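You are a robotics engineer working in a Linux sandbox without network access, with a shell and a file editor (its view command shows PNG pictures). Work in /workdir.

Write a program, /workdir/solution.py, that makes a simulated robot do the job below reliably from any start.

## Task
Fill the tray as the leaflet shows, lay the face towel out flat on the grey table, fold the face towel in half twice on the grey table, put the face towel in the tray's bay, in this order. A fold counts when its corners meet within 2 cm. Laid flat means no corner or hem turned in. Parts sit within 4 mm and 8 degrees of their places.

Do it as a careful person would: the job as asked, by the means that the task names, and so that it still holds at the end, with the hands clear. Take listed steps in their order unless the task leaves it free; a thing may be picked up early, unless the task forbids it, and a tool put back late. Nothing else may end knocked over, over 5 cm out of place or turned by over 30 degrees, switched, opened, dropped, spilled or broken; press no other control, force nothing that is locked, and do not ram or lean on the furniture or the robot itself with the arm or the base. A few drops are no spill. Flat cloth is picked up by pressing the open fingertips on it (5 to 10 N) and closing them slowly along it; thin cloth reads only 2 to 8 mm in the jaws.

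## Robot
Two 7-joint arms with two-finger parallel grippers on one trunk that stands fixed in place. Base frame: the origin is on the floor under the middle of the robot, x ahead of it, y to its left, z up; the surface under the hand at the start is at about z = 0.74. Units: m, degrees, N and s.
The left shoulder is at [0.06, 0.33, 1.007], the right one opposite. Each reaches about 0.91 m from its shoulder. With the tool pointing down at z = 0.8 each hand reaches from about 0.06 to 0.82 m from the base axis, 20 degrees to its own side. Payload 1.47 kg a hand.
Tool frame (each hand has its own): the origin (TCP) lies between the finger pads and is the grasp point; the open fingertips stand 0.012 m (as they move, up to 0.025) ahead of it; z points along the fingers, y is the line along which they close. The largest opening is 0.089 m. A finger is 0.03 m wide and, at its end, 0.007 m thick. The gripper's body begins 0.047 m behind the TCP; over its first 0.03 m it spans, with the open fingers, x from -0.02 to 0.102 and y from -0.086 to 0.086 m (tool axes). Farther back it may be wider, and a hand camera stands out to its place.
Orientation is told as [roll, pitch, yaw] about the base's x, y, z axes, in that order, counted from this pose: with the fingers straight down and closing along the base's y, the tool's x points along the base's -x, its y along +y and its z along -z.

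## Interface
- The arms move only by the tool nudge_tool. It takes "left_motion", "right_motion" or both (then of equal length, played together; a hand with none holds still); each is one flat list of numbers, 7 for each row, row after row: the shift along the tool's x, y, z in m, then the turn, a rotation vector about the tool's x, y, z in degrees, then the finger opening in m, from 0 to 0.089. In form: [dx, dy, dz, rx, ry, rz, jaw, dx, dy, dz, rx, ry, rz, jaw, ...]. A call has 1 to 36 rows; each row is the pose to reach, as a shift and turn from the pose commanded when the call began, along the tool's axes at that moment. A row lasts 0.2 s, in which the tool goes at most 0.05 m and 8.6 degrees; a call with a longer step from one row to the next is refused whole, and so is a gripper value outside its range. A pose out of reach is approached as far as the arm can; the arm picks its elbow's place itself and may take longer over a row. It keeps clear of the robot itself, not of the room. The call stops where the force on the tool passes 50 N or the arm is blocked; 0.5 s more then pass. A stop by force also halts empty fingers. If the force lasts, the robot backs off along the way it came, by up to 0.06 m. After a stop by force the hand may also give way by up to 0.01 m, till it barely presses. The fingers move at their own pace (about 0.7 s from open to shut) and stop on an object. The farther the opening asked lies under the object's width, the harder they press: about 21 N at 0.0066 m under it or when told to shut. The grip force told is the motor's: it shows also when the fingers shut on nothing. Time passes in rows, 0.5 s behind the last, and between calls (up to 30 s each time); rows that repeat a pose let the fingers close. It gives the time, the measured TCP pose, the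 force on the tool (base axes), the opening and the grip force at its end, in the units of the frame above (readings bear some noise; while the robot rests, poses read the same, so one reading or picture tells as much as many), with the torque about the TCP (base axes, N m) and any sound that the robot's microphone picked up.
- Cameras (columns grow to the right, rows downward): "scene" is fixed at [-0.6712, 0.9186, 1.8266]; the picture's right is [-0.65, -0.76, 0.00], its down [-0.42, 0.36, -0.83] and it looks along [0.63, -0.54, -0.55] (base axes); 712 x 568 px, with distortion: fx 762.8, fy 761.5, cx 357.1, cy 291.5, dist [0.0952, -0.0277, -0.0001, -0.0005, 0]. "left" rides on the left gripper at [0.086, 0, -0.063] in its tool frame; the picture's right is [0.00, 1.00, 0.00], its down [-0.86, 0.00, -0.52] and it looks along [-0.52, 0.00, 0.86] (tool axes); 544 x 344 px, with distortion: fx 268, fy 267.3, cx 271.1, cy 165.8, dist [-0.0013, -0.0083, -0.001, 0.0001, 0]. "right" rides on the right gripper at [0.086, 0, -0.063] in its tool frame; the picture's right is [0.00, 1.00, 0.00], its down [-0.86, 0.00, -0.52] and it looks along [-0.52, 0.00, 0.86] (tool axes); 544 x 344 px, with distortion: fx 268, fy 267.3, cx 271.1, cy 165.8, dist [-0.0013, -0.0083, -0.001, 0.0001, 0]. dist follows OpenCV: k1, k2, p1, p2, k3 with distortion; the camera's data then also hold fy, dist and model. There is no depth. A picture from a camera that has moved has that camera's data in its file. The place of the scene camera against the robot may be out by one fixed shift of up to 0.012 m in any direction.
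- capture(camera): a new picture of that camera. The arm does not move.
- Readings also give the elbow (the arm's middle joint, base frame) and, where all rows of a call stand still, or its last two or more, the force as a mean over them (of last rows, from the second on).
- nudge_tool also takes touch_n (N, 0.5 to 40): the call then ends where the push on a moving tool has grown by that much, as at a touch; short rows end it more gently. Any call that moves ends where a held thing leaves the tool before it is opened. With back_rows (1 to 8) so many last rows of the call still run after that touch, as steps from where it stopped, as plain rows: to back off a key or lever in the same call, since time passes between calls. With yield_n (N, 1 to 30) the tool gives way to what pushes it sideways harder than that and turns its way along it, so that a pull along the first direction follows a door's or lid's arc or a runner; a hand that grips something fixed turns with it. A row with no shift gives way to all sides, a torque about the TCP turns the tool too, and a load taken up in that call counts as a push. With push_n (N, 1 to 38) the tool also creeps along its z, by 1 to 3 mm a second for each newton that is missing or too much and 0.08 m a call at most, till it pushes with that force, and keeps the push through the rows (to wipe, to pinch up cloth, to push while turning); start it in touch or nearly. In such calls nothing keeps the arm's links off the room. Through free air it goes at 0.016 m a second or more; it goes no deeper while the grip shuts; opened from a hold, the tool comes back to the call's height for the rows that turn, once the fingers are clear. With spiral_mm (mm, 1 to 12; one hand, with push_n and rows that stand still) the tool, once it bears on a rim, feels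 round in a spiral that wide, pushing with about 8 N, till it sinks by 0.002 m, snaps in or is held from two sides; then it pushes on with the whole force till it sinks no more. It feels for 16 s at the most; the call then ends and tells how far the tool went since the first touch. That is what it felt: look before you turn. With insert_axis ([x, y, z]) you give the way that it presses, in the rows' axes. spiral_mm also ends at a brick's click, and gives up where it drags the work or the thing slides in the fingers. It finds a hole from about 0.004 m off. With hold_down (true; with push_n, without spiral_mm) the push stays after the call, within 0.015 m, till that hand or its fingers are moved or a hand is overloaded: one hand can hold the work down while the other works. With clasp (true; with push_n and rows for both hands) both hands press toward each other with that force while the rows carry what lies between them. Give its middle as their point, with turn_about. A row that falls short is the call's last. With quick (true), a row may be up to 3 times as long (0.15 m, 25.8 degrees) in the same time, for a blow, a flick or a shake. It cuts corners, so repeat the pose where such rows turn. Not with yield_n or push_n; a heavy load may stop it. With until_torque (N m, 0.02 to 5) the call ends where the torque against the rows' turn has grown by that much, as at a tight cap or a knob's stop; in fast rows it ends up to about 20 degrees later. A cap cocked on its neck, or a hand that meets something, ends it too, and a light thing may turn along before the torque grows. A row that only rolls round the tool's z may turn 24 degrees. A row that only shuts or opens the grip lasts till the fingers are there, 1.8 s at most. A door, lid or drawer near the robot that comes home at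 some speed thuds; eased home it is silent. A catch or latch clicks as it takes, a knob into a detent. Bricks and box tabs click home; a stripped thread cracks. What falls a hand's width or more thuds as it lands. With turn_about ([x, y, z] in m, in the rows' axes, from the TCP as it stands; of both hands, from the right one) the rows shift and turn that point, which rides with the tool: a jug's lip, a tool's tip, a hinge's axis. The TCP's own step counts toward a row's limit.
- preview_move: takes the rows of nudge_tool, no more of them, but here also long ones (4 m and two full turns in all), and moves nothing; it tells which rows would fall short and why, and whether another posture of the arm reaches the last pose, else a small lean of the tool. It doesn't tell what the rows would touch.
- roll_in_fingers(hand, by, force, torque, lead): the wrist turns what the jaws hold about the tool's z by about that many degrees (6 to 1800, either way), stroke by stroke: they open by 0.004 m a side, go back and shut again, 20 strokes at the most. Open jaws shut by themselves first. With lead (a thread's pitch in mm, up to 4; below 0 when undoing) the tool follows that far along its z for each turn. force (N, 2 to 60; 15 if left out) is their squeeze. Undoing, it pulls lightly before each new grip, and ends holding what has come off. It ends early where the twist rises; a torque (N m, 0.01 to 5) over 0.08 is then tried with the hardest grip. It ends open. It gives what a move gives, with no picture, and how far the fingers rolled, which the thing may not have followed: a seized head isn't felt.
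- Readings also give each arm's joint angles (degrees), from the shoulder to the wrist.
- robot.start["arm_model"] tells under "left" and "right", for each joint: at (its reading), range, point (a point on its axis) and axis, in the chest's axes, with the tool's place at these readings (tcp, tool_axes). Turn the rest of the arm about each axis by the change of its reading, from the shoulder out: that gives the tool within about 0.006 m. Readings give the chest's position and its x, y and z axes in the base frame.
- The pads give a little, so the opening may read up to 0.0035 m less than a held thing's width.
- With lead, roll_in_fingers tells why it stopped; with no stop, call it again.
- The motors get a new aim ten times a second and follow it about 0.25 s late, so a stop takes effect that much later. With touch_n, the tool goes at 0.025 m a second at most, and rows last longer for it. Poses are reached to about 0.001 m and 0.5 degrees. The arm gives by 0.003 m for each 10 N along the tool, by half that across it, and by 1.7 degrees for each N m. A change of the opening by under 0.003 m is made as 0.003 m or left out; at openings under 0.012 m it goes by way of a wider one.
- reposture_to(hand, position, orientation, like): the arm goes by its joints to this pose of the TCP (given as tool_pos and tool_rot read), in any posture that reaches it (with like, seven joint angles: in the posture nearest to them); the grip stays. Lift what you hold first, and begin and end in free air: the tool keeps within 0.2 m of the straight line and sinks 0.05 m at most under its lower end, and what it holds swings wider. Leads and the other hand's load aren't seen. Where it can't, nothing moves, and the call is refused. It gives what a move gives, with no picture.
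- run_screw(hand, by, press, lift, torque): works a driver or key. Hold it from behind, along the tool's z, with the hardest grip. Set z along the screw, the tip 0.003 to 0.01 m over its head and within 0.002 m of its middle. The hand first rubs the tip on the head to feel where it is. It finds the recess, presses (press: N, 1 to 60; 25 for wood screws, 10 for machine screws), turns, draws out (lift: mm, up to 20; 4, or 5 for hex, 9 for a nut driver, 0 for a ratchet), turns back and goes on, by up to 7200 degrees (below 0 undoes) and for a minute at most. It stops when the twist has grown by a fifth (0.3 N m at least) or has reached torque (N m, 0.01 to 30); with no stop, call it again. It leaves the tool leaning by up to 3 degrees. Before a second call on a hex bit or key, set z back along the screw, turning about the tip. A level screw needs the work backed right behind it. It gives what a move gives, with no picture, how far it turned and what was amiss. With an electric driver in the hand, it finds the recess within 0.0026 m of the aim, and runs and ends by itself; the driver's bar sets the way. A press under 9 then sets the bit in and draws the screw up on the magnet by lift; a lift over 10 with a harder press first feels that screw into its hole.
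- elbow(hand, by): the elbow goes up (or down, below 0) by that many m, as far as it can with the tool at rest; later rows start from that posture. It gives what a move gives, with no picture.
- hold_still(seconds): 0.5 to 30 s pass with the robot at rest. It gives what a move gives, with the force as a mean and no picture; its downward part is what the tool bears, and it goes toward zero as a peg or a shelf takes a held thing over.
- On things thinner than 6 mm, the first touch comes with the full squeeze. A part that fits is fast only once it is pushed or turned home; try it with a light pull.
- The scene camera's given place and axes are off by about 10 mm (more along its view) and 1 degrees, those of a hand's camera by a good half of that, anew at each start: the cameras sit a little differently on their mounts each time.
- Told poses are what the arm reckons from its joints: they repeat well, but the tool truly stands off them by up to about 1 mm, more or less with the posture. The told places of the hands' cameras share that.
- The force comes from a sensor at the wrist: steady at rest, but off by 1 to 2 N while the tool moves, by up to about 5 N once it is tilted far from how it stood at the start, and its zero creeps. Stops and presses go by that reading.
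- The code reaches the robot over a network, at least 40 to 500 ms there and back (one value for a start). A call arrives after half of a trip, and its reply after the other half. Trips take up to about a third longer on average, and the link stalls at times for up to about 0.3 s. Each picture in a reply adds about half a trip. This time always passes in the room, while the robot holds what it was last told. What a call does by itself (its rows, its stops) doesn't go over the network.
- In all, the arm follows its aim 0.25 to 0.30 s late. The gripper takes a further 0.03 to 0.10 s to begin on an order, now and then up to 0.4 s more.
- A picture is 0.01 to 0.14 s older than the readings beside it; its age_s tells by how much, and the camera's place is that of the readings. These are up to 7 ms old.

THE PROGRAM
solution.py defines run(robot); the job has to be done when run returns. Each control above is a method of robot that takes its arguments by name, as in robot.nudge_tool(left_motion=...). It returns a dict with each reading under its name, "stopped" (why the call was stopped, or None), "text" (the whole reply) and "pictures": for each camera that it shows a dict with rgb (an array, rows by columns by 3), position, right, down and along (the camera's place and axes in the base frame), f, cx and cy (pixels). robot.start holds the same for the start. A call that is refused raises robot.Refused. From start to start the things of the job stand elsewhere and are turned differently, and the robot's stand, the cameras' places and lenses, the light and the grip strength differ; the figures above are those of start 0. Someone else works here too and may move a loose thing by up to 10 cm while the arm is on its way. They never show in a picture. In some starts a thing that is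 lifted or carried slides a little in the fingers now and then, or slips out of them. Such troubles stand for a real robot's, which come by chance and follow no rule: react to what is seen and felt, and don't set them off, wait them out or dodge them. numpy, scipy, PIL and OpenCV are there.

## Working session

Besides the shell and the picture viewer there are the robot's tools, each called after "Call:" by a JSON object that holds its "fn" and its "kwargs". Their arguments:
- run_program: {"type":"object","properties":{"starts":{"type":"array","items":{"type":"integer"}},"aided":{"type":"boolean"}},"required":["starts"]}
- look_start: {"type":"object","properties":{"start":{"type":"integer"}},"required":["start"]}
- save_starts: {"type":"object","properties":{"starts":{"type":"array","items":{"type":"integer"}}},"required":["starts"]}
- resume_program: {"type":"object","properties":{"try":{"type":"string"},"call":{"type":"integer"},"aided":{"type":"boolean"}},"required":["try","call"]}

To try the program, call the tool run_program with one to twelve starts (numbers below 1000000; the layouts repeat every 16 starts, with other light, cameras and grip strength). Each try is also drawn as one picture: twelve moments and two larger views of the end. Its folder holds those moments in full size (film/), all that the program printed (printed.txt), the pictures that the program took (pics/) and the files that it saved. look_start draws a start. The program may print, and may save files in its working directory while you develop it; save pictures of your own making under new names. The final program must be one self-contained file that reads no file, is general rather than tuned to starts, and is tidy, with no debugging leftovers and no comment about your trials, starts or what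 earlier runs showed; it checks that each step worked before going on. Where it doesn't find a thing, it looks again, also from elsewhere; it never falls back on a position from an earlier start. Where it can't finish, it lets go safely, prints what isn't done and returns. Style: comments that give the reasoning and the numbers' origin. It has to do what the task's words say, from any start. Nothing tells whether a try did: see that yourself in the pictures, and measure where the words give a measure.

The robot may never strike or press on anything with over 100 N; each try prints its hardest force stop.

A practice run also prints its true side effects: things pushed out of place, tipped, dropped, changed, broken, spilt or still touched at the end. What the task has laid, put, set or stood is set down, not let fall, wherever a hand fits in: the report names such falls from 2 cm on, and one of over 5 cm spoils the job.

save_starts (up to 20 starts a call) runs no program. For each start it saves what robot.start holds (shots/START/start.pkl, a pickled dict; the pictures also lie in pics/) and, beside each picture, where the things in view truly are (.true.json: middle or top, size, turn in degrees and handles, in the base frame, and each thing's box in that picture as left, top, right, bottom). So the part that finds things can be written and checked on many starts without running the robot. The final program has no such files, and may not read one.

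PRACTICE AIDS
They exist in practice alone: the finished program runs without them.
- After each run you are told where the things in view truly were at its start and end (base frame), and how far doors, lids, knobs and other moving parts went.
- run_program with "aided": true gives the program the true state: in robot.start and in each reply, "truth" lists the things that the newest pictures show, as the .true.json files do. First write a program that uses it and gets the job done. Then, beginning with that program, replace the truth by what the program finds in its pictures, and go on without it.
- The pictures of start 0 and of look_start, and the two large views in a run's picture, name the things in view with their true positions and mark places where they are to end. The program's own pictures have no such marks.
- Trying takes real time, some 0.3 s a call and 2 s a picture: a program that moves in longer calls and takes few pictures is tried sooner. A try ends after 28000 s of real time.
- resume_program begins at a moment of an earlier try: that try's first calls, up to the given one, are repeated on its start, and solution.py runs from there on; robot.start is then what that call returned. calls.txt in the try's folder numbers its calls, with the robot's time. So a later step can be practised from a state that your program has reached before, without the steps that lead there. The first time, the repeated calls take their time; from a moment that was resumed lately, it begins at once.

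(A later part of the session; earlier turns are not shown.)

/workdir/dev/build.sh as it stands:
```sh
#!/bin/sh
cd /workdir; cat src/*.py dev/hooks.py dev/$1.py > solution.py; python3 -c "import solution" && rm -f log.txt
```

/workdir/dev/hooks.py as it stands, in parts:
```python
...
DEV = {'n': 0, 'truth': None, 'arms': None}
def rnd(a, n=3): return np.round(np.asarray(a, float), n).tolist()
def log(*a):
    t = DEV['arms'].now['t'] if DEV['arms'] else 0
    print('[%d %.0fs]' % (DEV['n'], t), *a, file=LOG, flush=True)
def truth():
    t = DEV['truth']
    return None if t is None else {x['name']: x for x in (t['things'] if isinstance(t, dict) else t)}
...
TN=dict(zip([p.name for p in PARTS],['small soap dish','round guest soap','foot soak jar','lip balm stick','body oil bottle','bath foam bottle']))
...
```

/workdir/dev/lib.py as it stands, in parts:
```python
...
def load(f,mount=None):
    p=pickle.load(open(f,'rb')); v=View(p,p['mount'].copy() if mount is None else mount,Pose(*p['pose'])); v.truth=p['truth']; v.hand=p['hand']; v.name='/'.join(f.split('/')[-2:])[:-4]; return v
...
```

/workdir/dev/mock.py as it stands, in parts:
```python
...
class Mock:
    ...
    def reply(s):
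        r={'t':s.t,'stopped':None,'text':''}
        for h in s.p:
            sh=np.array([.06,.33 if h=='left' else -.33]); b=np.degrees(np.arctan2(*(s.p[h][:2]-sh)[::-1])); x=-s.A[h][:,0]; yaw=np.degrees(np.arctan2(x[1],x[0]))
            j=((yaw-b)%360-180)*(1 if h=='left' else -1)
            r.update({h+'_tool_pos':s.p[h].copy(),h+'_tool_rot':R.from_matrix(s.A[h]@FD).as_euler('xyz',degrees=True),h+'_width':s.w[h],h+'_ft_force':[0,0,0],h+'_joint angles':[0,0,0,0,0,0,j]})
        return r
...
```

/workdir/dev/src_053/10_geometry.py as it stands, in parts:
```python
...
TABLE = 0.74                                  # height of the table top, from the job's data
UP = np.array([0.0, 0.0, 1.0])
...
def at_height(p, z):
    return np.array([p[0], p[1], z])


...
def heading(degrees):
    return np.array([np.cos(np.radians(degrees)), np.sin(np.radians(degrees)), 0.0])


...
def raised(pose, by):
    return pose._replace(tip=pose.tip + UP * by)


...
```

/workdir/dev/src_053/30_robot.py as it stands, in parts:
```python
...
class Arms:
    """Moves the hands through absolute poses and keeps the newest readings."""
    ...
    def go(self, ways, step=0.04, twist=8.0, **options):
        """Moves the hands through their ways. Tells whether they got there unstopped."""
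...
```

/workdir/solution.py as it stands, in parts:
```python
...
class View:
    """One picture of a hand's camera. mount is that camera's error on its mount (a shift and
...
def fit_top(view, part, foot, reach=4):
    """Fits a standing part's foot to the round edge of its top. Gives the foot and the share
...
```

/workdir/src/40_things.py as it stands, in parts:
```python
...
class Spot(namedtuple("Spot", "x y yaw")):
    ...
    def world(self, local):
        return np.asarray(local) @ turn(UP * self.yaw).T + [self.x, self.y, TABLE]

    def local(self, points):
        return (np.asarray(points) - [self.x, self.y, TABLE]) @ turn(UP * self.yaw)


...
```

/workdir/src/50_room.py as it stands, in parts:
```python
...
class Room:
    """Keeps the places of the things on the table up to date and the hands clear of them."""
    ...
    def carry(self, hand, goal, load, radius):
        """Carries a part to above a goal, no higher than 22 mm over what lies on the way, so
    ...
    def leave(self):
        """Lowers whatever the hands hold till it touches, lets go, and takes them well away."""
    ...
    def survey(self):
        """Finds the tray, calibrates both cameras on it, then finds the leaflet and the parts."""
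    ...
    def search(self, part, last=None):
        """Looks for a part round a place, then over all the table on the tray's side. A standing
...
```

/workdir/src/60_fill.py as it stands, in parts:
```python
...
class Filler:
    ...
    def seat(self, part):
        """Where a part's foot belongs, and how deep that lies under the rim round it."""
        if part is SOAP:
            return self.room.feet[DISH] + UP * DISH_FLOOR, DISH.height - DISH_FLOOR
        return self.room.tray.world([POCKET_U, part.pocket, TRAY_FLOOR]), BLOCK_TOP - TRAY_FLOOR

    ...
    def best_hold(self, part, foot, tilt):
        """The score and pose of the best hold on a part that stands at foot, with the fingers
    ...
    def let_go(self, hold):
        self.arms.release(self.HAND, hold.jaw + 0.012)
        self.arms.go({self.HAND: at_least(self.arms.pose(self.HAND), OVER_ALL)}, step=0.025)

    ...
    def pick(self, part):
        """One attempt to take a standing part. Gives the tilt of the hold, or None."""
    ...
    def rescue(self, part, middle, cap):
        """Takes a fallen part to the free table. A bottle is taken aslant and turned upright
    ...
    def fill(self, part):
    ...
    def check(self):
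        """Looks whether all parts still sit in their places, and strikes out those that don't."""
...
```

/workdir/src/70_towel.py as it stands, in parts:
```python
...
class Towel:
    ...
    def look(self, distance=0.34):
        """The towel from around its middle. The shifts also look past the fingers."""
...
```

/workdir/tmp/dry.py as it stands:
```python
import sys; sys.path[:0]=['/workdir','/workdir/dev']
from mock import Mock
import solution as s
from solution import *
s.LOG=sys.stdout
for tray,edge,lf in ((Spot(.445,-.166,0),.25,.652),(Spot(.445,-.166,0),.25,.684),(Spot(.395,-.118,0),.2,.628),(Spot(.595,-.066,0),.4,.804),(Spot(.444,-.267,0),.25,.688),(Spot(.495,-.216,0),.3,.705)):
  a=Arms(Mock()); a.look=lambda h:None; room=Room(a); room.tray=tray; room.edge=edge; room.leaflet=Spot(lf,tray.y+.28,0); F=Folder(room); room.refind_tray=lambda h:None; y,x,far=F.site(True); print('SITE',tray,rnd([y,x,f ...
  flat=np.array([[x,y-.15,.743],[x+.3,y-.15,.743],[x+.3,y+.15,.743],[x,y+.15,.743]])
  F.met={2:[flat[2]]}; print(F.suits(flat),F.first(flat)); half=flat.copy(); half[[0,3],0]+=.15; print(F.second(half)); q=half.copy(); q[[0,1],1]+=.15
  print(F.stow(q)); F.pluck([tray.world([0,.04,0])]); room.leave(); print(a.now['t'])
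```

```bash
cd /workdir; cat > dev/odd.py <<'E'
def run(robot):
    a=Arms(robot); DEV['truth']=robot.start.get('truth'); room=Room(a); F=Filler(room); rng=np.random.default_rng(START)
    room.survey()
    for part in PARTS:
        try:
            for _ in range(3):
                if part not in room.feet: room.search(part)
                tilt=F.pick(part)
                if tilt is not None: break
            kind=rng.integers(3)
            if kind<2 and not (part is SOAP and kind==1): spot=room.tray.world([rng.uniform(-.06,.03),-.114+rng.choice([-1,1])*rng.uniform(.3,.8)*part.radius,.036])
            elif part is SOAP: spot=F.seat(part)[0]+heading(rng.uniform(120,300))*rng.uniform(.01,.025)+UP*.025
            else: spot=F.seat(part)[0]+heading(rng.uniform(130,230))*rng.uniform(.3,1.2)*part.radius+UP*.03
            hold=F.best_hold(part,at_height(spot,TABLE),tilt)[1]; hold=hold._replace(tip=spot+UP*part.grip)
            room.carry('right',raised(hold,.02),np.outer(np.array([part.radius,part.height])-part.grip,hold.axes[2]),part.radius); a.go({'right':hold})
            F.let_go(hold); a.look('right'); t=truth().get(TN[part.name])
            log('DROPPED',part.name,kind,t and (rnd(room.tray.local(t['centre'])),t['tilt']))
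            t0=a.now['t']; fallen=room.search(part,at_height(spot,TABLE))
            if fallen: F.rescue(part,*fallen)
            F.fill(part); log('RECOVERED',part.name,'%.0f s'%(a.now['t']-t0))
        except (Unfinished,robot.Refused) as e:
            log('UNFINISHED',e); room.leave()
            if part is DISH: break
    log('CHECK',len(room.seated)==6 and F.check())
E
sh dev/build.sh odd; python3 tmp/dry.py 2>&1 | tail -5 | cut -c1-200
```

```text
    ~~~~~~~~~~~~~~~~^^^^^^^^^^^^^^^^^^^^^^^^^^^^^^^^^^^^^^^^^^^^^^^^^^^^^^^^^^^^^^^^^^
  File "/workdir/solution.py", line 912, in travel
    if np.cross(toward, self.arms.now["left_elbow"] - SHOULDER["left"])[2] > 0.08:
                        ~~~~~~~~~~~~~^^^^^^^^^^^^^^
KeyError: 'left_elbow'
```

```bash
cd /workdir; sed -i "s/h+'_ft_force':\[0,0,0\],/h+'_ft_force':[0,0,0],h+'_elbow':[.06,.33,1.3],/" dev/mock.py; python3 tmp/dry.py 2>&1 | grep -E "^S|True|False|Error" | cut -c1-200
```

```text
SITE Spot(x=0.445, y=-0.166, yaw=0) [0.317, 0.325, 0.657]
[0 0s]   suits? 0.0 True [0.05, -0.0]
True True
True
True
SITE Spot(x=0.445, y=-0.166, yaw=0) [0.307, 0.334, 0.689]
[32 105s]   suits? 0.0 True [0.05, -0.0]
True True
True
True
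SITE Spot(x=0.395, y=-0.118, yaw=0) [0.365, 0.278, 0.633]
[64 105s]   suits? 0.0 True [0.1, -0.0]
True True
True
True
SITE Spot(x=0.595, y=-0.066, yaw=0) [0.287, 0.475, 0.809]
[96 105s]   suits? 0.0 True [-0.0, -0.0]
True True
True
True
SITE Spot(x=0.444, y=-0.267, yaw=0) [0.086, 0.338, 0.693]
[128 102s]   suits? 0.0 True [-0.0, -0.0]
True True
True
True
SITE Spot(x=0.495, y=-0.216, yaw=0) [0.137, 0.375, 0.71]
[160 103s]   suits? 0.0 True [-0.0, -0.0]
True True
True
True
```

Call:
{"fn": "run_program", "kwargs": {"starts": [1200,1217,1234,1254,1271,1292,1311,1316], "aided": true}}

```text
start 1200: the program ran to its end; ended at 543 s after 276 calls; force stops 0; side effects: none; picture: runs/055_start1200/film.png
truly, at the start (base frame, m): small soap dish middle [0.271, -0.368, 0.751], turned 2.0 degrees; bath foam bottle middle [0.435, -0.279, 0.782], turned 3.0 degrees; lip balm stick middle [0.355, -0.342, 0.771], turned -43.0 degrees; body oil bottle middle [0.233, -0.275, 0.776], turned 54.0 degrees; foot soak jar middle [0.532, -0.431, 0.766], turned -95.0 degrees; round guest soap middle [0.541, -0.295, 0.751], turned -22.0 degrees; face towel middle [0.396, 0.225, 0.757], its own corners [[0.352, 0.264, 0.743], [0.299, 0.169, 0.743], [0.554, 0.208, 0.743], [0.37, 0.334, 0.751]], 40% lying open; grey table top [0.57, 0.109, 0.74], turned 90.0 degrees; tray's bay top [0.361, -0.117, 0.746], turned 90.0 degrees; guest tray middle [0.395, -0.117, 0.751], turned -90.0 degrees; leaflet middle [0.727, 0.175, 0.873], turned -86.0 degrees
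truly, at the end (base frame, m): small soap dish middle [0.502, -0.031, 0.757], turned 47.0 degrees; bath foam bottle middle [0.5, -0.085, 0.788], turned 175.0 degrees; lip balm stick middle [0.501, -0.125, 0.777], turned 63.0 degrees; body oil bottle middle [0.501, -0.162, 0.782], turned -153.0 degrees; foot soak jar middle [0.5, -0.206, 0.772], turned -65.0 degrees; round guest soap middle [0.501, -0.03, 0.771], turned -121.0 degrees; face towel middle [0.396, 0.225, 0.757], its own corners [[0.352, 0.264, 0.743], [0.299, 0.169, 0.743], [0.554, 0.208, 0.743], [0.37, 0.334, 0.751]], 40% lying open; grey table top [0.57, 0.109, 0.74], turned 90.0 degrees; tray's bay top [0.359, -0.115, 0.746], turned 90.0 degrees; guest tray middle [0.393, -0.115, 0.751], turned -90.0 degrees; leaflet middle [0.727, 0.175, 0.873], turned -86.0 degrees

start 1217: the program ran to its end; ended at 138 s after 61 calls; force stops 0; side effects: none; picture: runs/055_start1217/film.png
truly, at the start (base frame, m): small soap dish middle [0.73, -0.233, 0.751], turned 152.0 degrees; bath foam bottle middle [0.642, -0.333, 0.782], turned -134.0 degrees; lip balm stick middle [0.431, -0.398, 0.771], turned -15.0 degrees; body oil bottle middle [0.346, -0.281, 0.776], turned -133.0 degrees; foot soak jar middle [0.454, -0.317, 0.766], turned -40.0 degrees; round guest soap middle [0.371, -0.397, 0.751], turned 55.0 degrees; face towel middle [0.505, 0.151, 0.761], its own corners [[0.489, 0.205, 0.743], [0.401, 0.146, 0.743], [0.629, 0.029, 0.753], [0.518, 0.242, 0.783]], 31% lying open; grey table top [0.62, 0.109, 0.74], turned 90.0 degrees; tray's bay top [0.411, -0.117, 0.746], turned 90.0 degrees; guest tray middle [0.445, -0.116, 0.751], turned -90.0 degrees
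truly, at the end (base frame, m): small soap dish middle [0.437, -0.213, 0.767], turned 142.0 degrees; bath foam bottle middle [0.642, -0.333, 0.782], turned -134.0 degrees; lip balm stick middle [0.431, -0.398, 0.771], turned -15.0 degrees; body oil bottle middle [0.346, -0.281, 0.776], turned -133.0 degrees; foot soak jar middle [0.454, -0.317, 0.766], turned -40.0 degrees; round guest soap middle [0.371, -0.397, 0.751], turned 55.0 degrees; face towel middle [0.505, 0.151, 0.761], its own corners [[0.489, 0.205, 0.743], [0.401, 0.146, 0.743], [0.629, 0.029, 0.753], [0.518, 0.242, 0.783]], 31% lying open; grey table top [0.62, 0.109, 0.74], turned 90.0 degrees; tray's bay top [0.411, -0.117, 0.746], turned 90.0 degrees

start 1234: the program ran to its end; ended at 175 s after 91 calls; force stops 0; side effects: none; picture: runs/055_start1234/film.png
truly, at the start (base frame, m): small soap dish middle [0.514, -0.401, 0.751], turned 129.0 degrees; bath foam bottle middle [0.452, -0.537, 0.782], turned -12.0 degrees; lip balm stick middle [0.512, -0.47, 0.771], turned 152.0 degrees; body oil bottle middle [0.387, -0.453, 0.776], turned 102.0 degrees; foot soak jar middle [0.742, -0.279, 0.766], turned -107.0 degrees; round guest soap middle [0.381, -0.379, 0.751], turned -74.0 degrees; face towel middle [0.498, 0.092, 0.761], its own corners [[0.476, 0.124, 0.743], [0.392, 0.055, 0.743], [0.601, -0.023, 0.743], [0.494, 0.173, 0.786]], 35% lying open; grey table top [0.67, 0.009, 0.74], turned 90.0 degrees; tray's bay top [0.461, -0.216, 0.746], turned 90.0 degrees; guest tray middle [0.495, -0.216, 0.751], turned -90.0 degrees
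truly, at the end (base frame, m): small soap dish middle [0.582, -0.134, 0.766], turned -166.0 degrees; bath foam bottle middle [0.452, -0.537, 0.782], turned -12.0 degrees; lip balm stick middle [0.512, -0.47, 0.771], turned 152.0 degrees; body oil bottle middle [0.387, -0.453, 0.776], turned 102.0 degrees; foot soak jar middle [0.742, -0.279, 0.766], turned -107.0 degrees; round guest soap middle [0.381, -0.379, 0.751], turned -74.0 degrees; face towel middle [0.498, 0.092, 0.761], its own corners [[0.476, 0.124, 0.743], [0.392, 0.055, 0.743], [0.601, -0.023, 0.743], [0.494, 0.173, 0.786]], 35% lying open; tray's bay top [0.461, -0.216, 0.746], turned 90.0 degrees; guest tray middle [0.495, -0.216, 0.751], turned -90.0 degrees

start 1254: the program ran to its end; ended at 442 s after 251 calls; force stops 0; side effects: none; picture: runs/055_start1254/film.png
truly, at the start (base frame, m): small soap dish middle [0.75, -0.361, 0.751], turned -162.0 degrees; bath foam bottle middle [0.88, -0.253, 0.782], turned 1.0 degrees; lip balm stick middle [0.53, -0.309, 0.771], turned -5.0 degrees; body oil bottle middle [0.587, -0.323, 0.776], turned -175.0 degrees; foot soak jar middle [0.646, -0.356, 0.766], turned 121.0 degrees; round guest soap middle [0.709, -0.251, 0.751], turned 60.0 degrees; face towel middle [0.633, 0.264, 0.757], its own corners [[0.599, 0.331, 0.743], [0.51, 0.251, 0.743], [0.748, 0.189, 0.743], [0.751, 0.354, 0.745]], 41% lying open; grey table top [0.77, 0.159, 0.74], turned 90.0 degrees; tray's bay top [0.561, -0.066, 0.746], turned 90.0 degrees
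truly, at the end (base frame, m): small soap dish middle [0.704, 0.018, 0.757], turned 49.0 degrees; bath foam bottle middle [0.79, -0.057, 0.755], turned -160.0 degrees; lip balm stick middle [0.703, -0.075, 0.777], turned 68.0 degrees; body oil bottle middle [0.702, -0.113, 0.782], turned -171.0 degrees; foot soak jar middle [0.704, -0.157, 0.772], turned 146.0 degrees; round guest soap middle [0.679, 0.021, 0.779], turned 82.0 degrees; face towel middle [0.633, 0.264, 0.757], its own corners [[0.599, 0.331, 0.743], [0.51, 0.251, 0.743], [0.748, 0.189, 0.743], [0.751, 0.354, 0.745]], 41% lying open; grey table top [0.77, 0.159, 0.74], turned 90.0 degrees; tray's bay top [0.561, -0.066, 0.746], turned 90.0 degrees

start 1271: the program ran to its end; ended at 195 s after 79 calls; force stops 0; side effects: none; picture: runs/055_start1271/film.png
truly, at the start (base frame, m): small soap dish middle [0.424, -0.503, 0.751], turned -169.0 degrees; bath foam bottle middle [0.48, -0.323, 0.782], turned -130.0 degrees; lip balm stick middle [0.423, -0.39, 0.771], turned -169.0 degrees; body oil bottle middle [0.723, -0.313, 0.776], turned -108.0 degrees; foot soak jar middle [0.69, -0.395, 0.766], turned 2.0 degrees; round guest soap middle [0.596, -0.454, 0.751], turned 25.0 degrees; face towel middle [0.612, 0.215, 0.758], its own corners [[0.515, 0.24, 0.743], [0.516, 0.151, 0.743], [0.772, 0.202, 0.743], [0.574, 0.317, 0.748]], 38% lying open; grey table top [0.72, 0.059, 0.74], turned 90.0 degrees; tray's bay top [0.511, -0.166, 0.746], turned 90.0 degrees; guest tray middle [0.545, -0.166, 0.751], turned -90.0 degrees
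truly, at the end (base frame, m): small soap dish middle [0.534, -0.262, 0.767], turned -146.0 degrees; bath foam bottle middle [0.48, -0.323, 0.782], turned -130.0 degrees; lip balm stick middle [0.423, -0.39, 0.771], turned -169.0 degrees; body oil bottle middle [0.723, -0.313, 0.776], turned -108.0 degrees; foot soak jar middle [0.69, -0.395, 0.766], turned 2.0 degrees; round guest soap middle [0.596, -0.454, 0.751], turned 25.0 degrees; face towel middle [0.612, 0.215, 0.758], its own corners [[0.515, 0.24, 0.743], [0.516, 0.151, 0.743], [0.772, 0.202, 0.743], [0.574, 0.317, 0.748]], 38% lying open; grey table top [0.72, 0.059, 0.74], turned 90.0 degrees; tray's bay top [0.511, -0.166, 0.746], turned 90.0 degrees

start 1292: the program ran to its end; ended at 147 s after 62 calls; force stops 0; side effects: none; picture: runs/055_start1292/film.png
truly, at the start (base frame, m): small soap dish middle [0.449, -0.489, 0.751], turned -14.0 degrees; bath foam bottle middle [0.477, -0.58, 0.782], turned 180.0 degrees; lip balm stick middle [0.389, -0.558, 0.771], turned 37.0 degrees; body oil bottle middle [0.37, -0.476, 0.776], turned 45.0 degrees; foot soak jar middle [0.682, -0.385, 0.766], turned -78.0 degrees; round guest soap middle [0.62, -0.423, 0.751], turned 89.0 degrees; face towel middle [0.507, 0.048, 0.759], its own corners [[0.474, 0.109, 0.743], [0.386, 0.036, 0.743], [0.632, -0.03, 0.743], [0.571, 0.157, 0.745]], 38% lying open; grey table top [0.62, -0.041, 0.74], turned 90.0 degrees; tray's bay top [0.411, -0.267, 0.746], turned 90.0 degrees; guest tray middle [0.445, -0.266, 0.751], turned -90.0 degrees; leaflet middle [0.788, -0.074, 0.873], turned -81.0 degrees
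truly, at the end (base frame, m): small soap dish middle [0.401, -0.359, 0.766], turned 14.0 degrees; bath foam bottle middle [0.477, -0.58, 0.782], turned 180.0 degrees; lip balm stick middle [0.389, -0.558, 0.771], turned 37.0 degrees; body oil bottle middle [0.37, -0.476, 0.776], turned 45.0 degrees; foot soak jar middle [0.682, -0.385, 0.766], turned -78.0 degrees; round guest soap middle [0.62, -0.423, 0.751], turned 89.0 degrees; face towel middle [0.507, 0.048, 0.759], its own corners [[0.474, 0.109, 0.743], [0.386, 0.036, 0.743], [0.632, -0.03, 0.743], [0.571, 0.157, 0.745]], 38% lying open; tray's bay top [0.411, -0.267, 0.746], turned 90.0 degrees; guest tray middle [0.445, -0.266, 0.751], turned -90.0 degrees

start 1311: the program ran to its end; ended at 164 s after 88 calls; force stops 0; side effects: none; picture: runs/055_start1311/film.png
truly, at the start (base frame, m): small soap dish middle [0.478, -0.232, 0.751], turned -169.0 degrees; bath foam bottle middle [0.737, -0.329, 0.782], turned 107.0 degrees; lip balm stick middle [0.7, -0.274, 0.771], turned -161.0 degrees; foot soak jar middle [0.697, -0.428, 0.766], turned -167.0 degrees; round guest soap middle [0.54, -0.308, 0.751], turned -91.0 degrees; face towel middle [0.601, 0.304, 0.758], its own corners [[0.56, 0.377, 0.743], [0.485, 0.288, 0.743], [0.735, 0.198, 0.743], [0.623, 0.429, 0.744]], 42% lying open; grey table top [0.72, 0.159, 0.74], turned 90.0 degrees; tray's bay top [0.511, -0.066, 0.746], turned 90.0 degrees; guest tray middle [0.545, -0.066, 0.751], turned -90.0 degrees; ball roller middle [0.52, -1.005, 0.758], turned -90.0 degrees
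truly, at the end (base frame, m): small soap dish middle [0.639, 0.016, 0.764], turned 161.0 degrees; bath foam bottle middle [0.737, -0.329, 0.782], turned 107.0 degrees; lip balm stick middle [0.7, -0.274, 0.771], turned -161.0 degrees; body oil bottle middle [0.734, -0.127, 0.776], turned 38.0 degrees; foot soak jar middle [0.697, -0.428, 0.766], turned -167.0 degrees; round guest soap middle [0.54, -0.308, 0.751], turned -91.0 degrees; face towel middle [0.601, 0.304, 0.758], its own corners [[0.56, 0.377, 0.743], [0.485, 0.288, 0.743], [0.735, 0.198, 0.743], [0.623, 0.429, 0.744]], 42% lying open; grey table top [0.72, 0.159, 0.74], turned 90.0 degrees; tray's bay top [0.511, -0.066, 0.746], turned 90.0 degrees

start 1316: the program ran to its end; ended at 144 s after 91 calls; force stops 0; side effects: none; picture: runs/055_start1316/film.png
truly, at the start (base frame, m): small soap dish middle [0.347, -0.463, 0.751], turned -158.0 degrees; bath foam bottle middle [0.471, -0.324, 0.782], turned 50.0 degrees; lip balm stick middle [0.635, -0.459, 0.771], turned -105.0 degrees; body oil bottle middle [0.744, -0.301, 0.776], turned 115.0 degrees; foot soak jar middle [0.396, -0.385, 0.766], turned -176.0 degrees; round guest soap middle [0.582, -0.417, 0.751], turned 75.0 degrees; face towel middle [0.489, 0.144, 0.758], its own corners [[0.453, 0.208, 0.743], [0.371, 0.123, 0.743], [0.61, 0.029, 0.743], [0.518, 0.266, 0.745]], 43% lying open; grey table top [0.62, 0.059, 0.74], turned 90.0 degrees; tray's bay top [0.411, -0.167, 0.746], turned 90.0 degrees; guest tray middle [0.445, -0.166, 0.751], turned -90.0 degrees
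truly, at the end (base frame, m): small soap dish middle [0.547, -0.084, 0.763], turned -109.0 degrees; bath foam bottle middle [0.471, -0.324, 0.782], turned 50.0 degrees; lip balm stick middle [0.635, -0.459, 0.771], turned -105.0 degrees; body oil bottle middle [0.744, -0.301, 0.776], turned 115.0 degrees; foot soak jar middle [0.396, -0.385, 0.766], turned -176.0 degrees; round guest soap middle [0.582, -0.417, 0.751], turned 75.0 degrees; face towel middle [0.489, 0.144, 0.758], its own corners [[0.453, 0.208, 0.743], [0.371, 0.123, 0.743], [0.61, 0.029, 0.743], [0.518, 0.266, 0.745]], 43% lying open; grey table top [0.62, 0.059, 0.74], turned 90.0 degrees; tray's bay top [0.411, -0.167, 0.746], turned 90.0 degrees; guest tray middle [0.445, -0.166, 0.751], turned -90.0 degrees
```

```bash
cd /workdir; for d in runs/055*; do echo "== $d"; grep -vE "calibrated|track|unwound|tray \[|plan " $d/log.txt | cut -c1-170 | awk '/DROPPED/{c=0} {c++; if(c<9 || /UNFIN|RECOV/) print}' | grep -vE "in hand|placed|touch" | head -24; done
```

```text
== runs/055_start1200
[14 34s] ELBOW [-0.113, 0.379, 1.244] [5.9, -45.0, -36.4, 146.6, -41.8, 45.9, 30.8]
[15 35s] TEXT left hand out of reach, approached as far as the arm can: row 1 [-15.8, -38.0, -19.1, 148.6, -20.9, 37.9, 15.4]
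[15 35s]   raised [-0.0799, 0.3081, 1.2679] [-15.8, -38.0, -19.1, 148.6, -20.9, 37.9, 15.4]
[27 70s] seen soap dish [0.27, -0.367, 0.74] share 1.00 true-est [1.1, -1.2, -0.2] tilt 0 yaw 170
[35 84s] DROPPED soap dish 2 ([0.093, 0.096, 0.029], 9)
[39 89s] seen soap dish [0.486, -0.019, 0.758] share 0.78 true-est [0.5, -0.9, -0.2] tilt 9 yaw -144
[48 119s] spiral [1.2, -0.2, 4.8]
[51 122s] RECOVERED soap dish 39 s
[61 138s] DROPPED soap 1 ([0.101, 0.087, 0.038], 25)
[65 143s] closely soap [0.493, -0.028, 0.762] False [[0.491, -0.028, 0.762]]
[65 143s] rescue -0.0098 [0.491, -0.028, 0.779] [0.37, 0.21, -0.91] 0.041 [0.41, -0.434, 0.748] [-0.35, -0.23, -0.91] {'name': 'round guest soap', 'centre': [0.493, -0.02
[74 172s] UNWIND right [137.0, 24.0, -140.6, 134.7, 28.0, 35.1, -20.3]
[80 183s] seen soap [0.405, -0.437, 0.74] share 1.00 true-est [0.7, -1.5, 0.2] tilt 0 yaw 163
[90 201s] RECOVERED soap 63 s
[100 217s] DROPPED foot soak jar 2 ([0.093, -0.087, 0.043], 0)
[106 227s] seen foot soak jar [0.482, -0.201, 0.758] share 0.97 true-est [1.3, -1.2, -1.0] tilt 0 yaw -163
[116 241s] RECOVERED foot soak jar 24 s
[118 244s] seen lip balm [0.354, -0.341, 0.74] share 1.00 true-est [1.4, -1.3, -0.1] tilt 0 yaw 178
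[126 255s] DROPPED lip balm 1 ([0.008, -0.152, 0.01], 90)
[130 260s] closely lip balm [0.401, -0.248, 0.762] False [[0.403, -0.246, 0.762]]
[130 260s] lying lip balm 0.78 [0.397, -0.258, 0.75] 90
[130 260s] rescue -0.0072 [0.397, -0.258, 0.748] [-0.0, -0.42, -0.91] 0.02 [0.349, -0.433, 0.748] [-0.36, -0.21, -0.91] {'name': 'lip balm stick', 'centre': [0.398, -0.26
[142 291s] closely lip balm [0.369, -0.42, 0.762] False [[0.339, -0.439, 0.762]]
[142 291s] lying lip balm 0.64 [0.346, -0.433, 0.75] 30
== runs/055_start1217
[14 30s] ELBOW [-0.1302, 0.447, 1.2041] [22.0, -55.3, -45.5, 144.4, -56.0, 57.5, 40.7]
[15 32s] TEXT left hand out of reach, approached as far as the arm can: row 1 [-16.8, -37.5, -18.0, 148.1, -19.9, 38.0, 14.7]
[15 32s]   raised [-0.0782, 0.3049, 1.27] [-16.8, -37.5, -18.0, 148.1, -19.9, 38.0, 14.7]
[20 48s] UNWIND right [121.1, -13.2, -103.6, 147.1, -59.7, 9.3, 45.6]
[26 61s] seen soap dish [0.731, -0.233, 0.74] share 1.00 true-est [-0.6, -0.3, -0.2] tilt 0 yaw -172
[34 72s] DROPPED soap dish 1 ([-0.008, -0.097, 0.027], 26)
[40 81s] closely soap dish [0.437, -0.214, 0.762] False []
[44 90s] closely soap dish [0.432, -0.213, 0.762] False []
[48 99s] closely soap dish [0.438, -0.215, 0.762] False []
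[52 109s] closely soap dish [0.44, -0.21, 0.762] False []
[60 131s] UNFINISHED the soap dish was not found
[61 138s] CHECK False
== runs/055_start1234
[14 36s] ELBOW [-0.135, 0.4369, 1.2051] [21.0, -56.4, -35.2, 149.6, -45.2, 57.1, 34.6]
[15 37s] TEXT left hand out of reach, approached as far as the arm can: row 1 [-15.6, -45.3, -8.0, 152.6, -9.7, 43.4, 7.4]
[15 37s]   raised [-0.1072, 0.2912, 1.2501] [-15.6, -45.3, -8.0, 152.6, -9.7, 43.4, 7.4]
[18 50s] UNWIND right [154.8, -14.6, -120.4, 117.6, -48.1, 68.2, 120.2]
[26 74s] seen soap dish [0.513, -0.403, 0.74] share 1.00 true-est [0.6, 1.7, -0.2] tilt 0 yaw 141
[34 88s] DROPPED soap dish 2 ([0.088, 0.084, 0.026], 22)
[38 94s] seen soap dish [0.584, -0.135, 0.758] share 0.56 true-est [-1.9, 1.3, -3.2] tilt 22 yaw -160
[42 99s] seen soap dish [0.583, -0.135, 0.758] share 0.56 true-est [-1.3, 1.2, -3.2] tilt 22 yaw -160
[46 105s] seen soap dish [0.584, -0.135, 0.758] share 0.53 true-est [-2.0, 1.3, -3.2] tilt 22 yaw -160
[50 111s] seen soap dish [0.584, -0.135, 0.758] share 0.44 true-est [-2.0, 1.3, -3.2] tilt 22 yaw -160
[54 117s] seen soap dish [0.584, -0.136, 0.758] share 0.53 true-est [-1.8, 1.6, -3.2] tilt 22 yaw -160
[58 123s] seen soap dish [0.584, -0.135, 0.758] share 0.53 true-est [-2.2, 1.4, -3.2] tilt 22 yaw -160
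[62 129s] seen soap dish [0.584, -0.136, 0.758] share 0.59 true-est [-1.8, 1.7, -3.2] tilt 22 yaw -160
[90 171s] UNFINISHED the soap dish could not be set into its place
== runs/055_start1254
[14 32s] ELBOW [-0.109, 0.4219, 1.234] [16.9, -46.5, -47.8, 140.1, -52.6, 51.4, 38.0]
[15 34s] TEXT left hand out of reach, approached as far as the arm can: row 1 [-14.2, -32.2, -25.0, 143.3, -24.4, 37.0, 18.0]
[15 34s]   raised [-0.0579, 0.3229, 1.28] [-14.2, -32.2, -25.0, 143.3, -24.4, 37.0, 18.0]
[23 57s] seen soap dish [0.75, -0.361, 0.74] share 1.00 true-est [0.4, 0.4, -0.2] tilt 0 yaw 177
[31 69s] DROPPED soap dish 1 ([-0.019, -0.14, 0.023], 29)
[35 74s] closely soap dish [0.576, -0.206, 0.762] False [[0.575, -0.205, 0.762]]
[35 74s] rescue 0.0038 [0.575, -0.205, 0.748] [0.0, 0.42, -0.91] 0.056 [0.733, -0.387, 0.748] [-0.04, -0.42, -0.91] {'name': 'small soap dish', 'centre': [0.574, -0.206, 
[47 108s] seen soap dish [0.734, -0.39, 0.74] share 1.00 true-est [0.4, 0.1, -0.2] tilt 0 yaw 175
[57 125s] RECOVERED soap dish 56 s
[67 140s] DROPPED soap 2 ([0.085, 0.087, 0.039], 0)
[71 145s] seen soap [0.68, 0.021, 0.758] share 0.53 true-est [-0.8, -0.4, 10.2] tilt 0 yaw -150
[75 150s] seen soap [0.68, 0.022, 0.758] share 0.50 true-est [-1.0, -0.8, 10.2] tilt 0 yaw -150
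[79 154s] seen soap [0.68, 0.022, 0.758] share 0.50 true-est [-0.5, -0.6, 10.2] tilt 0 yaw -150
[83 159s] seen soap [0.68, 0.022, 0.758] share 0.53 true-est [-0.7, -0.7, 10.2] tilt 0 yaw -150
[87 164s] seen soap [0.674, 0.019, 0.758] share 0.59 true-est [5.4, 2.5, 10.2] tilt 0 yaw -150
[91 169s] seen soap [0.68, 0.022, 0.758] share 0.50 true-est [-0.6, -0.7, 10.2] tilt 0 yaw -150
[95 174s] seen soap [0.68, 0.022, 0.758] share 0.53 true-est [-0.7, -0.7, 10.2] tilt 0 yaw -150
[123 206s] UNFINISHED the soap could not be set into its place
[134 226s] DROPPED foot soak jar 1 ([-0.053, -0.065, 0.025], 90)
[138 231s] closely foot soak jar [0.54, -0.133, 0.762] False [[0.54, -0.136, 0.762]]
[138 231s] lying foot soak jar 0.84 [0.54, -0.136, 0.765] 90
[138 231s] rescue 0.008 [0.54, -0.136, 0.76] [-0.0, -0.82, -0.57] 0.038 [0.673, -0.261, 0.76] [-0.16, 0.55, -0.82] {'name': 'foot soak jar', 'centre': [0.541, -0.131, 0.7
[150 261s] seen foot soak jar [0.673, -0.265, 0.74] share 0.97 true-est [0.8, 0.3, 0.0] tilt 0 yaw -174
[160 277s] RECOVERED foot soak jar 51 s
== runs/055_start1271
[14 34s] ELBOW [-0.1402, 0.4842, 1.1649] [29.5, -65.2, -43.1, 148.2, -59.7, 65.9, 44.2]
[15 36s] TEXT left hand out of reach, approached as far as the arm can: row 1 [-15.0, -44.6, -14.5, 152.8, -18.3, 40.4, 13.6]
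[15 36s]   raised [-0.107, 0.2991, 1.2509] [-15.0, -44.6, -14.5, 152.8, -18.3, 40.4, 13.6]
[16 41s] UNWIND right [119.6, -48.8, -102.1, 107.0, -19.9, 55.7, -71.6]
[26 70s] seen soap dish [0.426, -0.503, 0.74] share 1.00 true-est [-1.7, 0.4, -0.2] tilt 0 yaw 155
[34 83s] DROPPED soap dish 1 ([-0.012, -0.095, 0.027], 25)
[40 94s] closely soap dish [0.537, -0.263, 0.762] False []
[44 104s] closely soap dish [0.532, -0.261, 0.762] False []
[48 115s] seen soap dish [0.531, -0.263, 0.746] share 0.47 true-est [2.8, 0.8, 9.8] tilt 25 yaw 178
[54 127s] closely soap dish [0.536, -0.264, 0.762] False []
[56 131s] closely soap dish [0.384, -0.254, 0.762] False []
[60 141s] closely soap dish [0.532, -0.263, 0.762] False []
[64 151s] closely soap dish [0.536, -0.266, 0.762] False []
[78 188s] UNFINISHED the soap dish was not found
== runs/055_start1292
[14 34s] ELBOW [-0.125, 0.429, 1.218] [20.9, -53.3, -30.0, 149.6, -37.1, 56.0, 29.2]
[15 35s] TEXT left hand out of reach, approached as far as the arm can: row 1 [-1.9, -46.7, -13.3, 151.3, -16.0, 48.0, 12.6]
[15 35s]   raised [-0.118, 0.336, 1.2449] [-1.9, -46.7, -13.3, 151.3, -16.0, 48.0, 12.6]
[23 58s] seen soap dish [0.45, -0.49, 0.74] share 1.00 true-est [-0.6, 0.8, -0.2] tilt 0 yaw 158
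[25 60s] seen soap dish [0.45, -0.489, 0.74] share 1.00 true-est [-0.6, 0.5, -0.2] tilt 0 yaw 158
[33 72s] DROPPED soap dish 1 ([-0.044, -0.092, 0.026], 23)
[37 76s] closely soap dish [0.403, -0.36, 0.762] False []
[41 85s] closely soap dish [0.401, -0.362, 0.762] False []
[47 101s] closely soap dish [0.4, -0.363, 0.762] False []
[51 112s] closely soap dish [0.292, -0.414, 0.762] False []
[53 115s] closely soap dish [0.404, -0.356, 0.762] False []
[61 140s] UNFINISHED the soap dish was not found
[62 147s] CHECK False
== runs/055_start1311
[14 34s] ELBOW [-0.1049, 0.4219, 1.2369] [17.1, -45.6, -48.4, 140.0, -52.3, 50.2, 37.7]
[15 36s] TEXT left hand out of reach, approached as far as the arm can: row 1 [-12.7, -31.7, -26.3, 143.1, -24.9, 36.4, 18.4]
[15 36s]   raised [-0.0561, 0.328, 1.2808] [-12.7, -31.7, -26.3, 143.1, -24.9, 36.4, 18.4]
[23 60s] seen soap dish [0.477, -0.231, 0.74] share 1.00 true-est [1.4, -0.9, -0.2] tilt 0 yaw -117
[31 75s] DROPPED soap dish 2 ([0.095, 0.082, 0.024], 16)
[35 81s] seen soap dish [0.641, 0.016, 0.746] share 0.56 true-est [-2.0, -0.5, 6.8] tilt 16 yaw -149
[39 87s] seen soap dish [0.641, 0.016, 0.746] share 0.56 true-est [-1.8, -0.3, 6.8] tilt 16 yaw -149
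[43 93s] seen soap dish [0.641, 0.016, 0.746] share 0.53 true-est [-1.9, -0.1, 6.8] tilt 16 yaw -149
[47 99s] seen soap dish [0.641, 0.016, 0.746] share 0.56 true-est [-1.7, -0.4, 6.8] tilt 16 yaw -149
[51 104s] seen soap dish [0.641, 0.016, 0.746] share 0.56 true-est [-1.8, -0.3, 6.8] tilt 16 yaw -149
[55 110s] seen soap dish [0.641, 0.017, 0.746] share 0.56 true-est [-1.9, -0.5, 6.8] tilt 16 yaw -149
[59 116s] seen soap dish [0.641, 0.016, 0.746] share 0.56 true-est [-1.7, -0.5, 6.8] tilt 16 yaw -149
[87 158s] UNFINISHED the soap dish could not be set into its place
== runs/055_start1316
[14 31s] ELBOW [-0.1351, 0.391, 1.2232] [9.4, -51.7, -33.2, 150.1, -42.1, 49.9, 31.6]
[15 32s] TEXT left hand out of reach, approached as far as the arm can: row 1 [-9.7, -45.1, -18.9, 152.0, -23.3, 41.7, 17.5]
[15 32s]   raised [-0.1129, 0.3182, 1.2491] [-9.7, -45.1, -18.9, 152.0, -23.3, 41.7, 17.5]
[23 54s] seen soap dish [0.347, -0.463, 0.74] share 1.00 true-est [0.3, -0.2, -0.2] tilt 0 yaw 155
[31 67s] DROPPED soap dish 2 ([0.103, 0.083, 0.023], 14)
[35 71s] seen soap dish [0.549, -0.085, 0.746] share 0.56 true-est [-1.5, 0.7, 5.8] tilt 14 yaw -153
[39 76s] seen soap dish [0.549, -0.085, 0.746] share 0.56 true-est [-2.2, 1.3, 5.8] tilt 14 yaw -153
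[43 80s] seen soap dish [0.549, -0.085, 0.746] share 0.56 true-est [-2.0, 1.1, 5.8] tilt 14 yaw -153
[47 85s] seen soap dish [0.549, -0.085, 0.746] share 0.56 true-est [-2.1, 0.7, 5.8] tilt 14 yaw -153
[51 89s] seen soap dish [0.549, -0.085, 0.746] share 0.56 true-est [-1.9, 1.0, 5.8] tilt 14 yaw -153
[55 94s] seen soap dish [0.549, -0.085, 0.746] share 0.56 true-est [-1.9, 1.2, 5.8] tilt 14 yaw -153
[59 99s] seen soap dish [0.548, -0.085, 0.746] share 0.53 true-est [-1.5, 0.6, 5.8] tilt 14 yaw -153
[90 140s] UNFINISHED the soap dish could not be set into its place
```

```bash
cd /workdir; for d in runs/055_start1200 runs/055_start1254; do echo "== $d"; grep -vE "calibrated|track|unwound|tray \[|plan |in hand|placed|touch" $d/log.txt | sed "s/{'name.*'centre'//; s/'size.*'yaw/yaw/" | cut -c1-230 | awk '/DROPPED lip/{p=1} p'; done; cat > tmp/u12.py <<'E'
import sys,glob,pickle,re,ast,numpy as np,cv2
sys.path[:0]=['/workdir','/workdir/dev']
import solution as S
for d in sorted(glob.glob('/workdir/runs/055_start*')):
    for m in re.finditer(r'\[(\d+) \d+s\] closely (soap dish|soap) (\[.*?\])',open(d+'/log.txt').read()):
        p=pickle.load(open(d+'/p%03d_right.pkl'%int(m[1]),'rb')); v=S.View(p,p['mount'],None); part=[q for q in S.PARTS if q.name==m[2]][0]; rough=np.array(ast.literal_eval(m[3]))
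        f,s=S.fit_top(v,part,S.at_height(rough,S.TABLE+.016),8); t=p['truth'].get(S.TN[part.name])
        print(d[-4:],m[1],m[2],round(s,2),t and S.rnd((f-t['centre'])[:2]*1e3,0))
E
python3 tmp/u12.py
```

```text
== runs/055_start1200
[126 255s] DROPPED lip balm 1 ([0.008, -0.152, 0.01], 90)
[130 260s] closely lip balm [0.401, -0.248, 0.762] False [[0.403, -0.246, 0.762]]
[130 260s] lying lip balm 0.78 [0.397, -0.258, 0.75] 90
[130 260s] rescue -0.0072 [0.397, -0.258, 0.748] [-0.0, -0.42, -0.91] 0.02 [0.349, -0.433, 0.748] [-0.36, -0.21, -0.91] : [0.398, -0.265, 0.75], yaw': 0.0, 'tilt': 90, 'foot_top_z': [0.736, 0.764]}
[142 291s] closely lip balm [0.369, -0.42, 0.762] False [[0.339, -0.439, 0.762]]
[142 291s] lying lip balm 0.64 [0.346, -0.433, 0.75] 30
[142 291s] rescue 0.004 [0.346, -0.433, 0.742] [0.0, 0.0, -1.0] 0.02 [0.349, -0.433, 0.742] [0.0, 0.0, -1.0] : [0.344, -0.437, 0.75], yaw': -60.0, 'tilt': 90, 'foot_top_z': [0.736, 0.764]}
[154 313s] closely lip balm [0.344, -0.425, 0.762] False [[0.369, -0.433, 0.762]]
[154 313s] lying lip balm 0.76 [0.353, -0.429, 0.75] 159
[154 313s] rescue 0.008 [0.353, -0.429, 0.75] [-0.47, 0.18, -0.87] 0.02 [0.53, -0.434, 0.764] [0.85, -0.19, -0.5] : [0.347, -0.427, 0.75], yaw': -110.0, 'tilt': 90, 'foot_top_z': [0.738, 0.762]}
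[158 321s] grip failed False 0.0
[163 327s] closely lip balm [0.359, -0.471, 0.762] False [[0.36, -0.476, 0.762]]
[163 327s] lying lip balm 0.8 [0.35, -0.482, 0.75] 69
[163 327s] rescue 0.008 [0.35, -0.482, 0.75] [-0.18, -0.47, -0.87] 0.02 [0.53, -0.434, 0.765] [0.85, -0.19, -0.5] : [0.353, -0.477, 0.75], yaw': 160.0, 'tilt': 90, 'foot_top_z': [0.736, 0.764]}
[172 351s] UNWIND right [-127.4, 40.7, 115.5, 146.3, -65.7, 37.9, 46.3]
[180 366s] seen lip balm [0.529, -0.433, 0.74] share 1.00 true-est [1.3, -1.8, -0.1] tilt 0 yaw 168
[190 383s] RECOVERED lip balm 128 s
[196 394s] seen body oil [0.232, -0.273, 0.74] share 1.00 true-est [1.1, -1.8, -0.1] tilt 0 yaw -162
[204 407s] DROPPED body oil 2 ([0.144, -0.049, 0.03], 90)
[208 413s] closely body oil [0.536, -0.163, 0.762] False [[0.536, -0.161, 0.762]]
[208 413s] lying body oil 0.85 [0.524, -0.163, 0.771] 0
[208 413s] rescue 0.0019 [0.532, -0.163, 0.772] [-0.5, 0.0, -0.87] 0.026 [0.533, -0.435, 0.768] [0.85, -0.19, -0.5] : [0.535, -0.163, 0.77], yaw': 90.0, 'tilt': 90, 'foot_top_z': [0.752, 0.787]}
[219 440s] UNWIND right [135.1, -51.1, -119.4, 81.7, 134.8, -73.5, -148.6]
[223 450s] seen body oil [0.535, -0.434, 0.74] share 1.00 true-est [0.6, -1.3, -0.1] tilt 0 yaw 168
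[233 467s] RECOVERED body oil 60 s
[235 471s] seen bath foam [0.433, -0.279, 0.74] share 0.88 true-est [1.6, -0.5, -0.5] tilt 0 yaw -172
[243 482s] DROPPED bath foam 0 ([-0.037, -0.045, 0.021], 90)
[247 486s] closely bath foam [0.352, -0.183, 0.762] False [[0.352, -0.186, 0.762]]
[247 486s] lying bath foam 0.71 [0.35, -0.17, 0.761] 90
[247 486s] rescue 0.008 [0.35, -0.17, 0.76] [-0.0, -0.82, -0.57] 0.03 [0.349, -0.434, 0.773] [-0.54, 0.19, -0.82] : [0.354, -0.159, 0.761], yaw': 0.0, 'tilt': 90, 'foot_top_z': [0.743, 0.779]}
[259 516s] closely bath foam [0.356, -0.43, 0.762] True []
[261 518s] seen bath foam [0.348, -0.433, 0.74] share 0.62 true-est [1.0, -1.3, -0.5] tilt 0 yaw 160
[271 535s] RECOVERED bath foam 53 s
[276 543s] check [('soap dish', [-0.8, 0.2], np.float64(0.96875)), ('soap', [-1.3, 0.5], np.float64(1.0)), ('foot soak jar', [-0.8, 0.8], np.float64(0.75)), ('lip balm', [-0.2, 0.7], np.float64(1.0)), ('body oil', [-0.3, -0.2], np
[276 543s] CHECK True
== runs/055_start1254
[170 290s] DROPPED lip balm 0 ([-0.057, -0.152, 0.01], 90)
[174 296s] closely lip balm [0.538, -0.21, 0.762] False [[0.537, -0.216, 0.762]]
[174 296s] lying lip balm 0.79 [0.537, -0.21, 0.75] 90
[174 296s] rescue 0.008 [0.537, -0.21, 0.75] [0.0, 0.5, -0.87] 0.02 [0.795, -0.386, 0.764] [0.86, -0.07, -0.5] : [0.538, -0.218, 0.75], yaw': 0.0, 'tilt': 90, 'foot_top_z': [0.736, 0.764]}
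[188 330s] seen lip balm [0.792, -0.387, 0.74] share 1.00 true-est [0.6, 1.2, -0.1] tilt 0 yaw 176
[198 347s] RECOVERED lip balm 57 s
[200 350s] seen body oil [0.586, -0.324, 0.74] share 1.00 true-est [0.6, 0.7, -0.1] tilt 0 yaw -179
[208 361s] DROPPED body oil 0 ([0.009, -0.158, 0.013], 90)
[212 366s] closely body oil [0.601, -0.206, 0.762] False [[0.602, -0.206, 0.762]]
[212 366s] lying body oil 0.81 [0.602, -0.215, 0.753] 90
[212 366s] rescue 0.008 [0.602, -0.215, 0.754] [0.0, 0.82, -0.57] 0.026 [0.555, -0.386, 0.768] [-0.57, 0.06, -0.82] : [0.603, -0.224, 0.753], yaw': -180.0, 'tilt': 90, 'foot_top_z': [0.738, 0.769]}
[224 394s] closely body oil [0.551, -0.384, 0.762] True []
[226 397s] seen body oil [0.554, -0.385, 0.74] share 1.00 true-est [0.8, -0.1, -0.1] tilt 0 yaw 174
[236 414s] RECOVERED body oil 53 s
[238 418s] seen bath foam [0.879, -0.253, 0.74] share 0.72 true-est [0.7, -0.0, -0.5] tilt 0 yaw -175
[246 431s] DROPPED bath foam 2 ([0.196, 0.008, 0.015], 90)
[250 437s] closely bath foam [0.781, -0.039, 0.762] False [[0.783, -0.038, 0.762]]
[250 437s] lying bath foam 0.84 [0.786, -0.047, 0.755] 111
[250 437s] rescue -1.0 [0.786, -0.047, 0.754] [-0.29, 0.76, -0.57] 0.03 [0.554, -0.386, 0.773] [-0.57, 0.06, -0.82] : [0.79, -0.057, 0.755], yaw': -160.0, 'tilt': 90, 'foot_top_z': [0.736, 0.774]}
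[250 437s] UNFINISHED the bath foam has fallen out of reach
[251 442s] CHECK False
1200 65 soap 0.59 [-1.0, -1.0]
1217 40 soap dish 0.72 [4.0, 1.0]
1217 44 soap dish 0.56 [2.0, 0.0]
1217 48 soap dish 0.72 [4.0, 1.0]
1217 52 soap dish 0.66 [5.0, 2.0]
1254 35 soap dish 0.66 [-1.0, -0.0]
1271 40 soap dish 0.94 [1.0, -0.0]
1271 44 soap dish 0.94 [1.0, -0.0]
1271 54 soap dish 0.94 [1.0, -0.0]
1271 56 soap dish 0.0 [-146.0, 7.0]
1271 60 soap dish 0.94 [1.0, -1.0]
1271 64 soap dish 0.94 [1.0, -1.0]
1271 68 soap dish 0.0 [-141.0, -52.0]
1271 70 soap dish 0.97 [1.0, 0.0]
1292 37 soap dish 0.62 [5.0, -2.0]
1292 41 soap dish 0.56 [4.0, -2.0]
1292 47 soap dish 0.59 [5.0, -2.0]
1292 51 soap dish 0.0 [-109.0, -55.0]
1292 53 soap dish 0.59 [6.0, -1.0]
```

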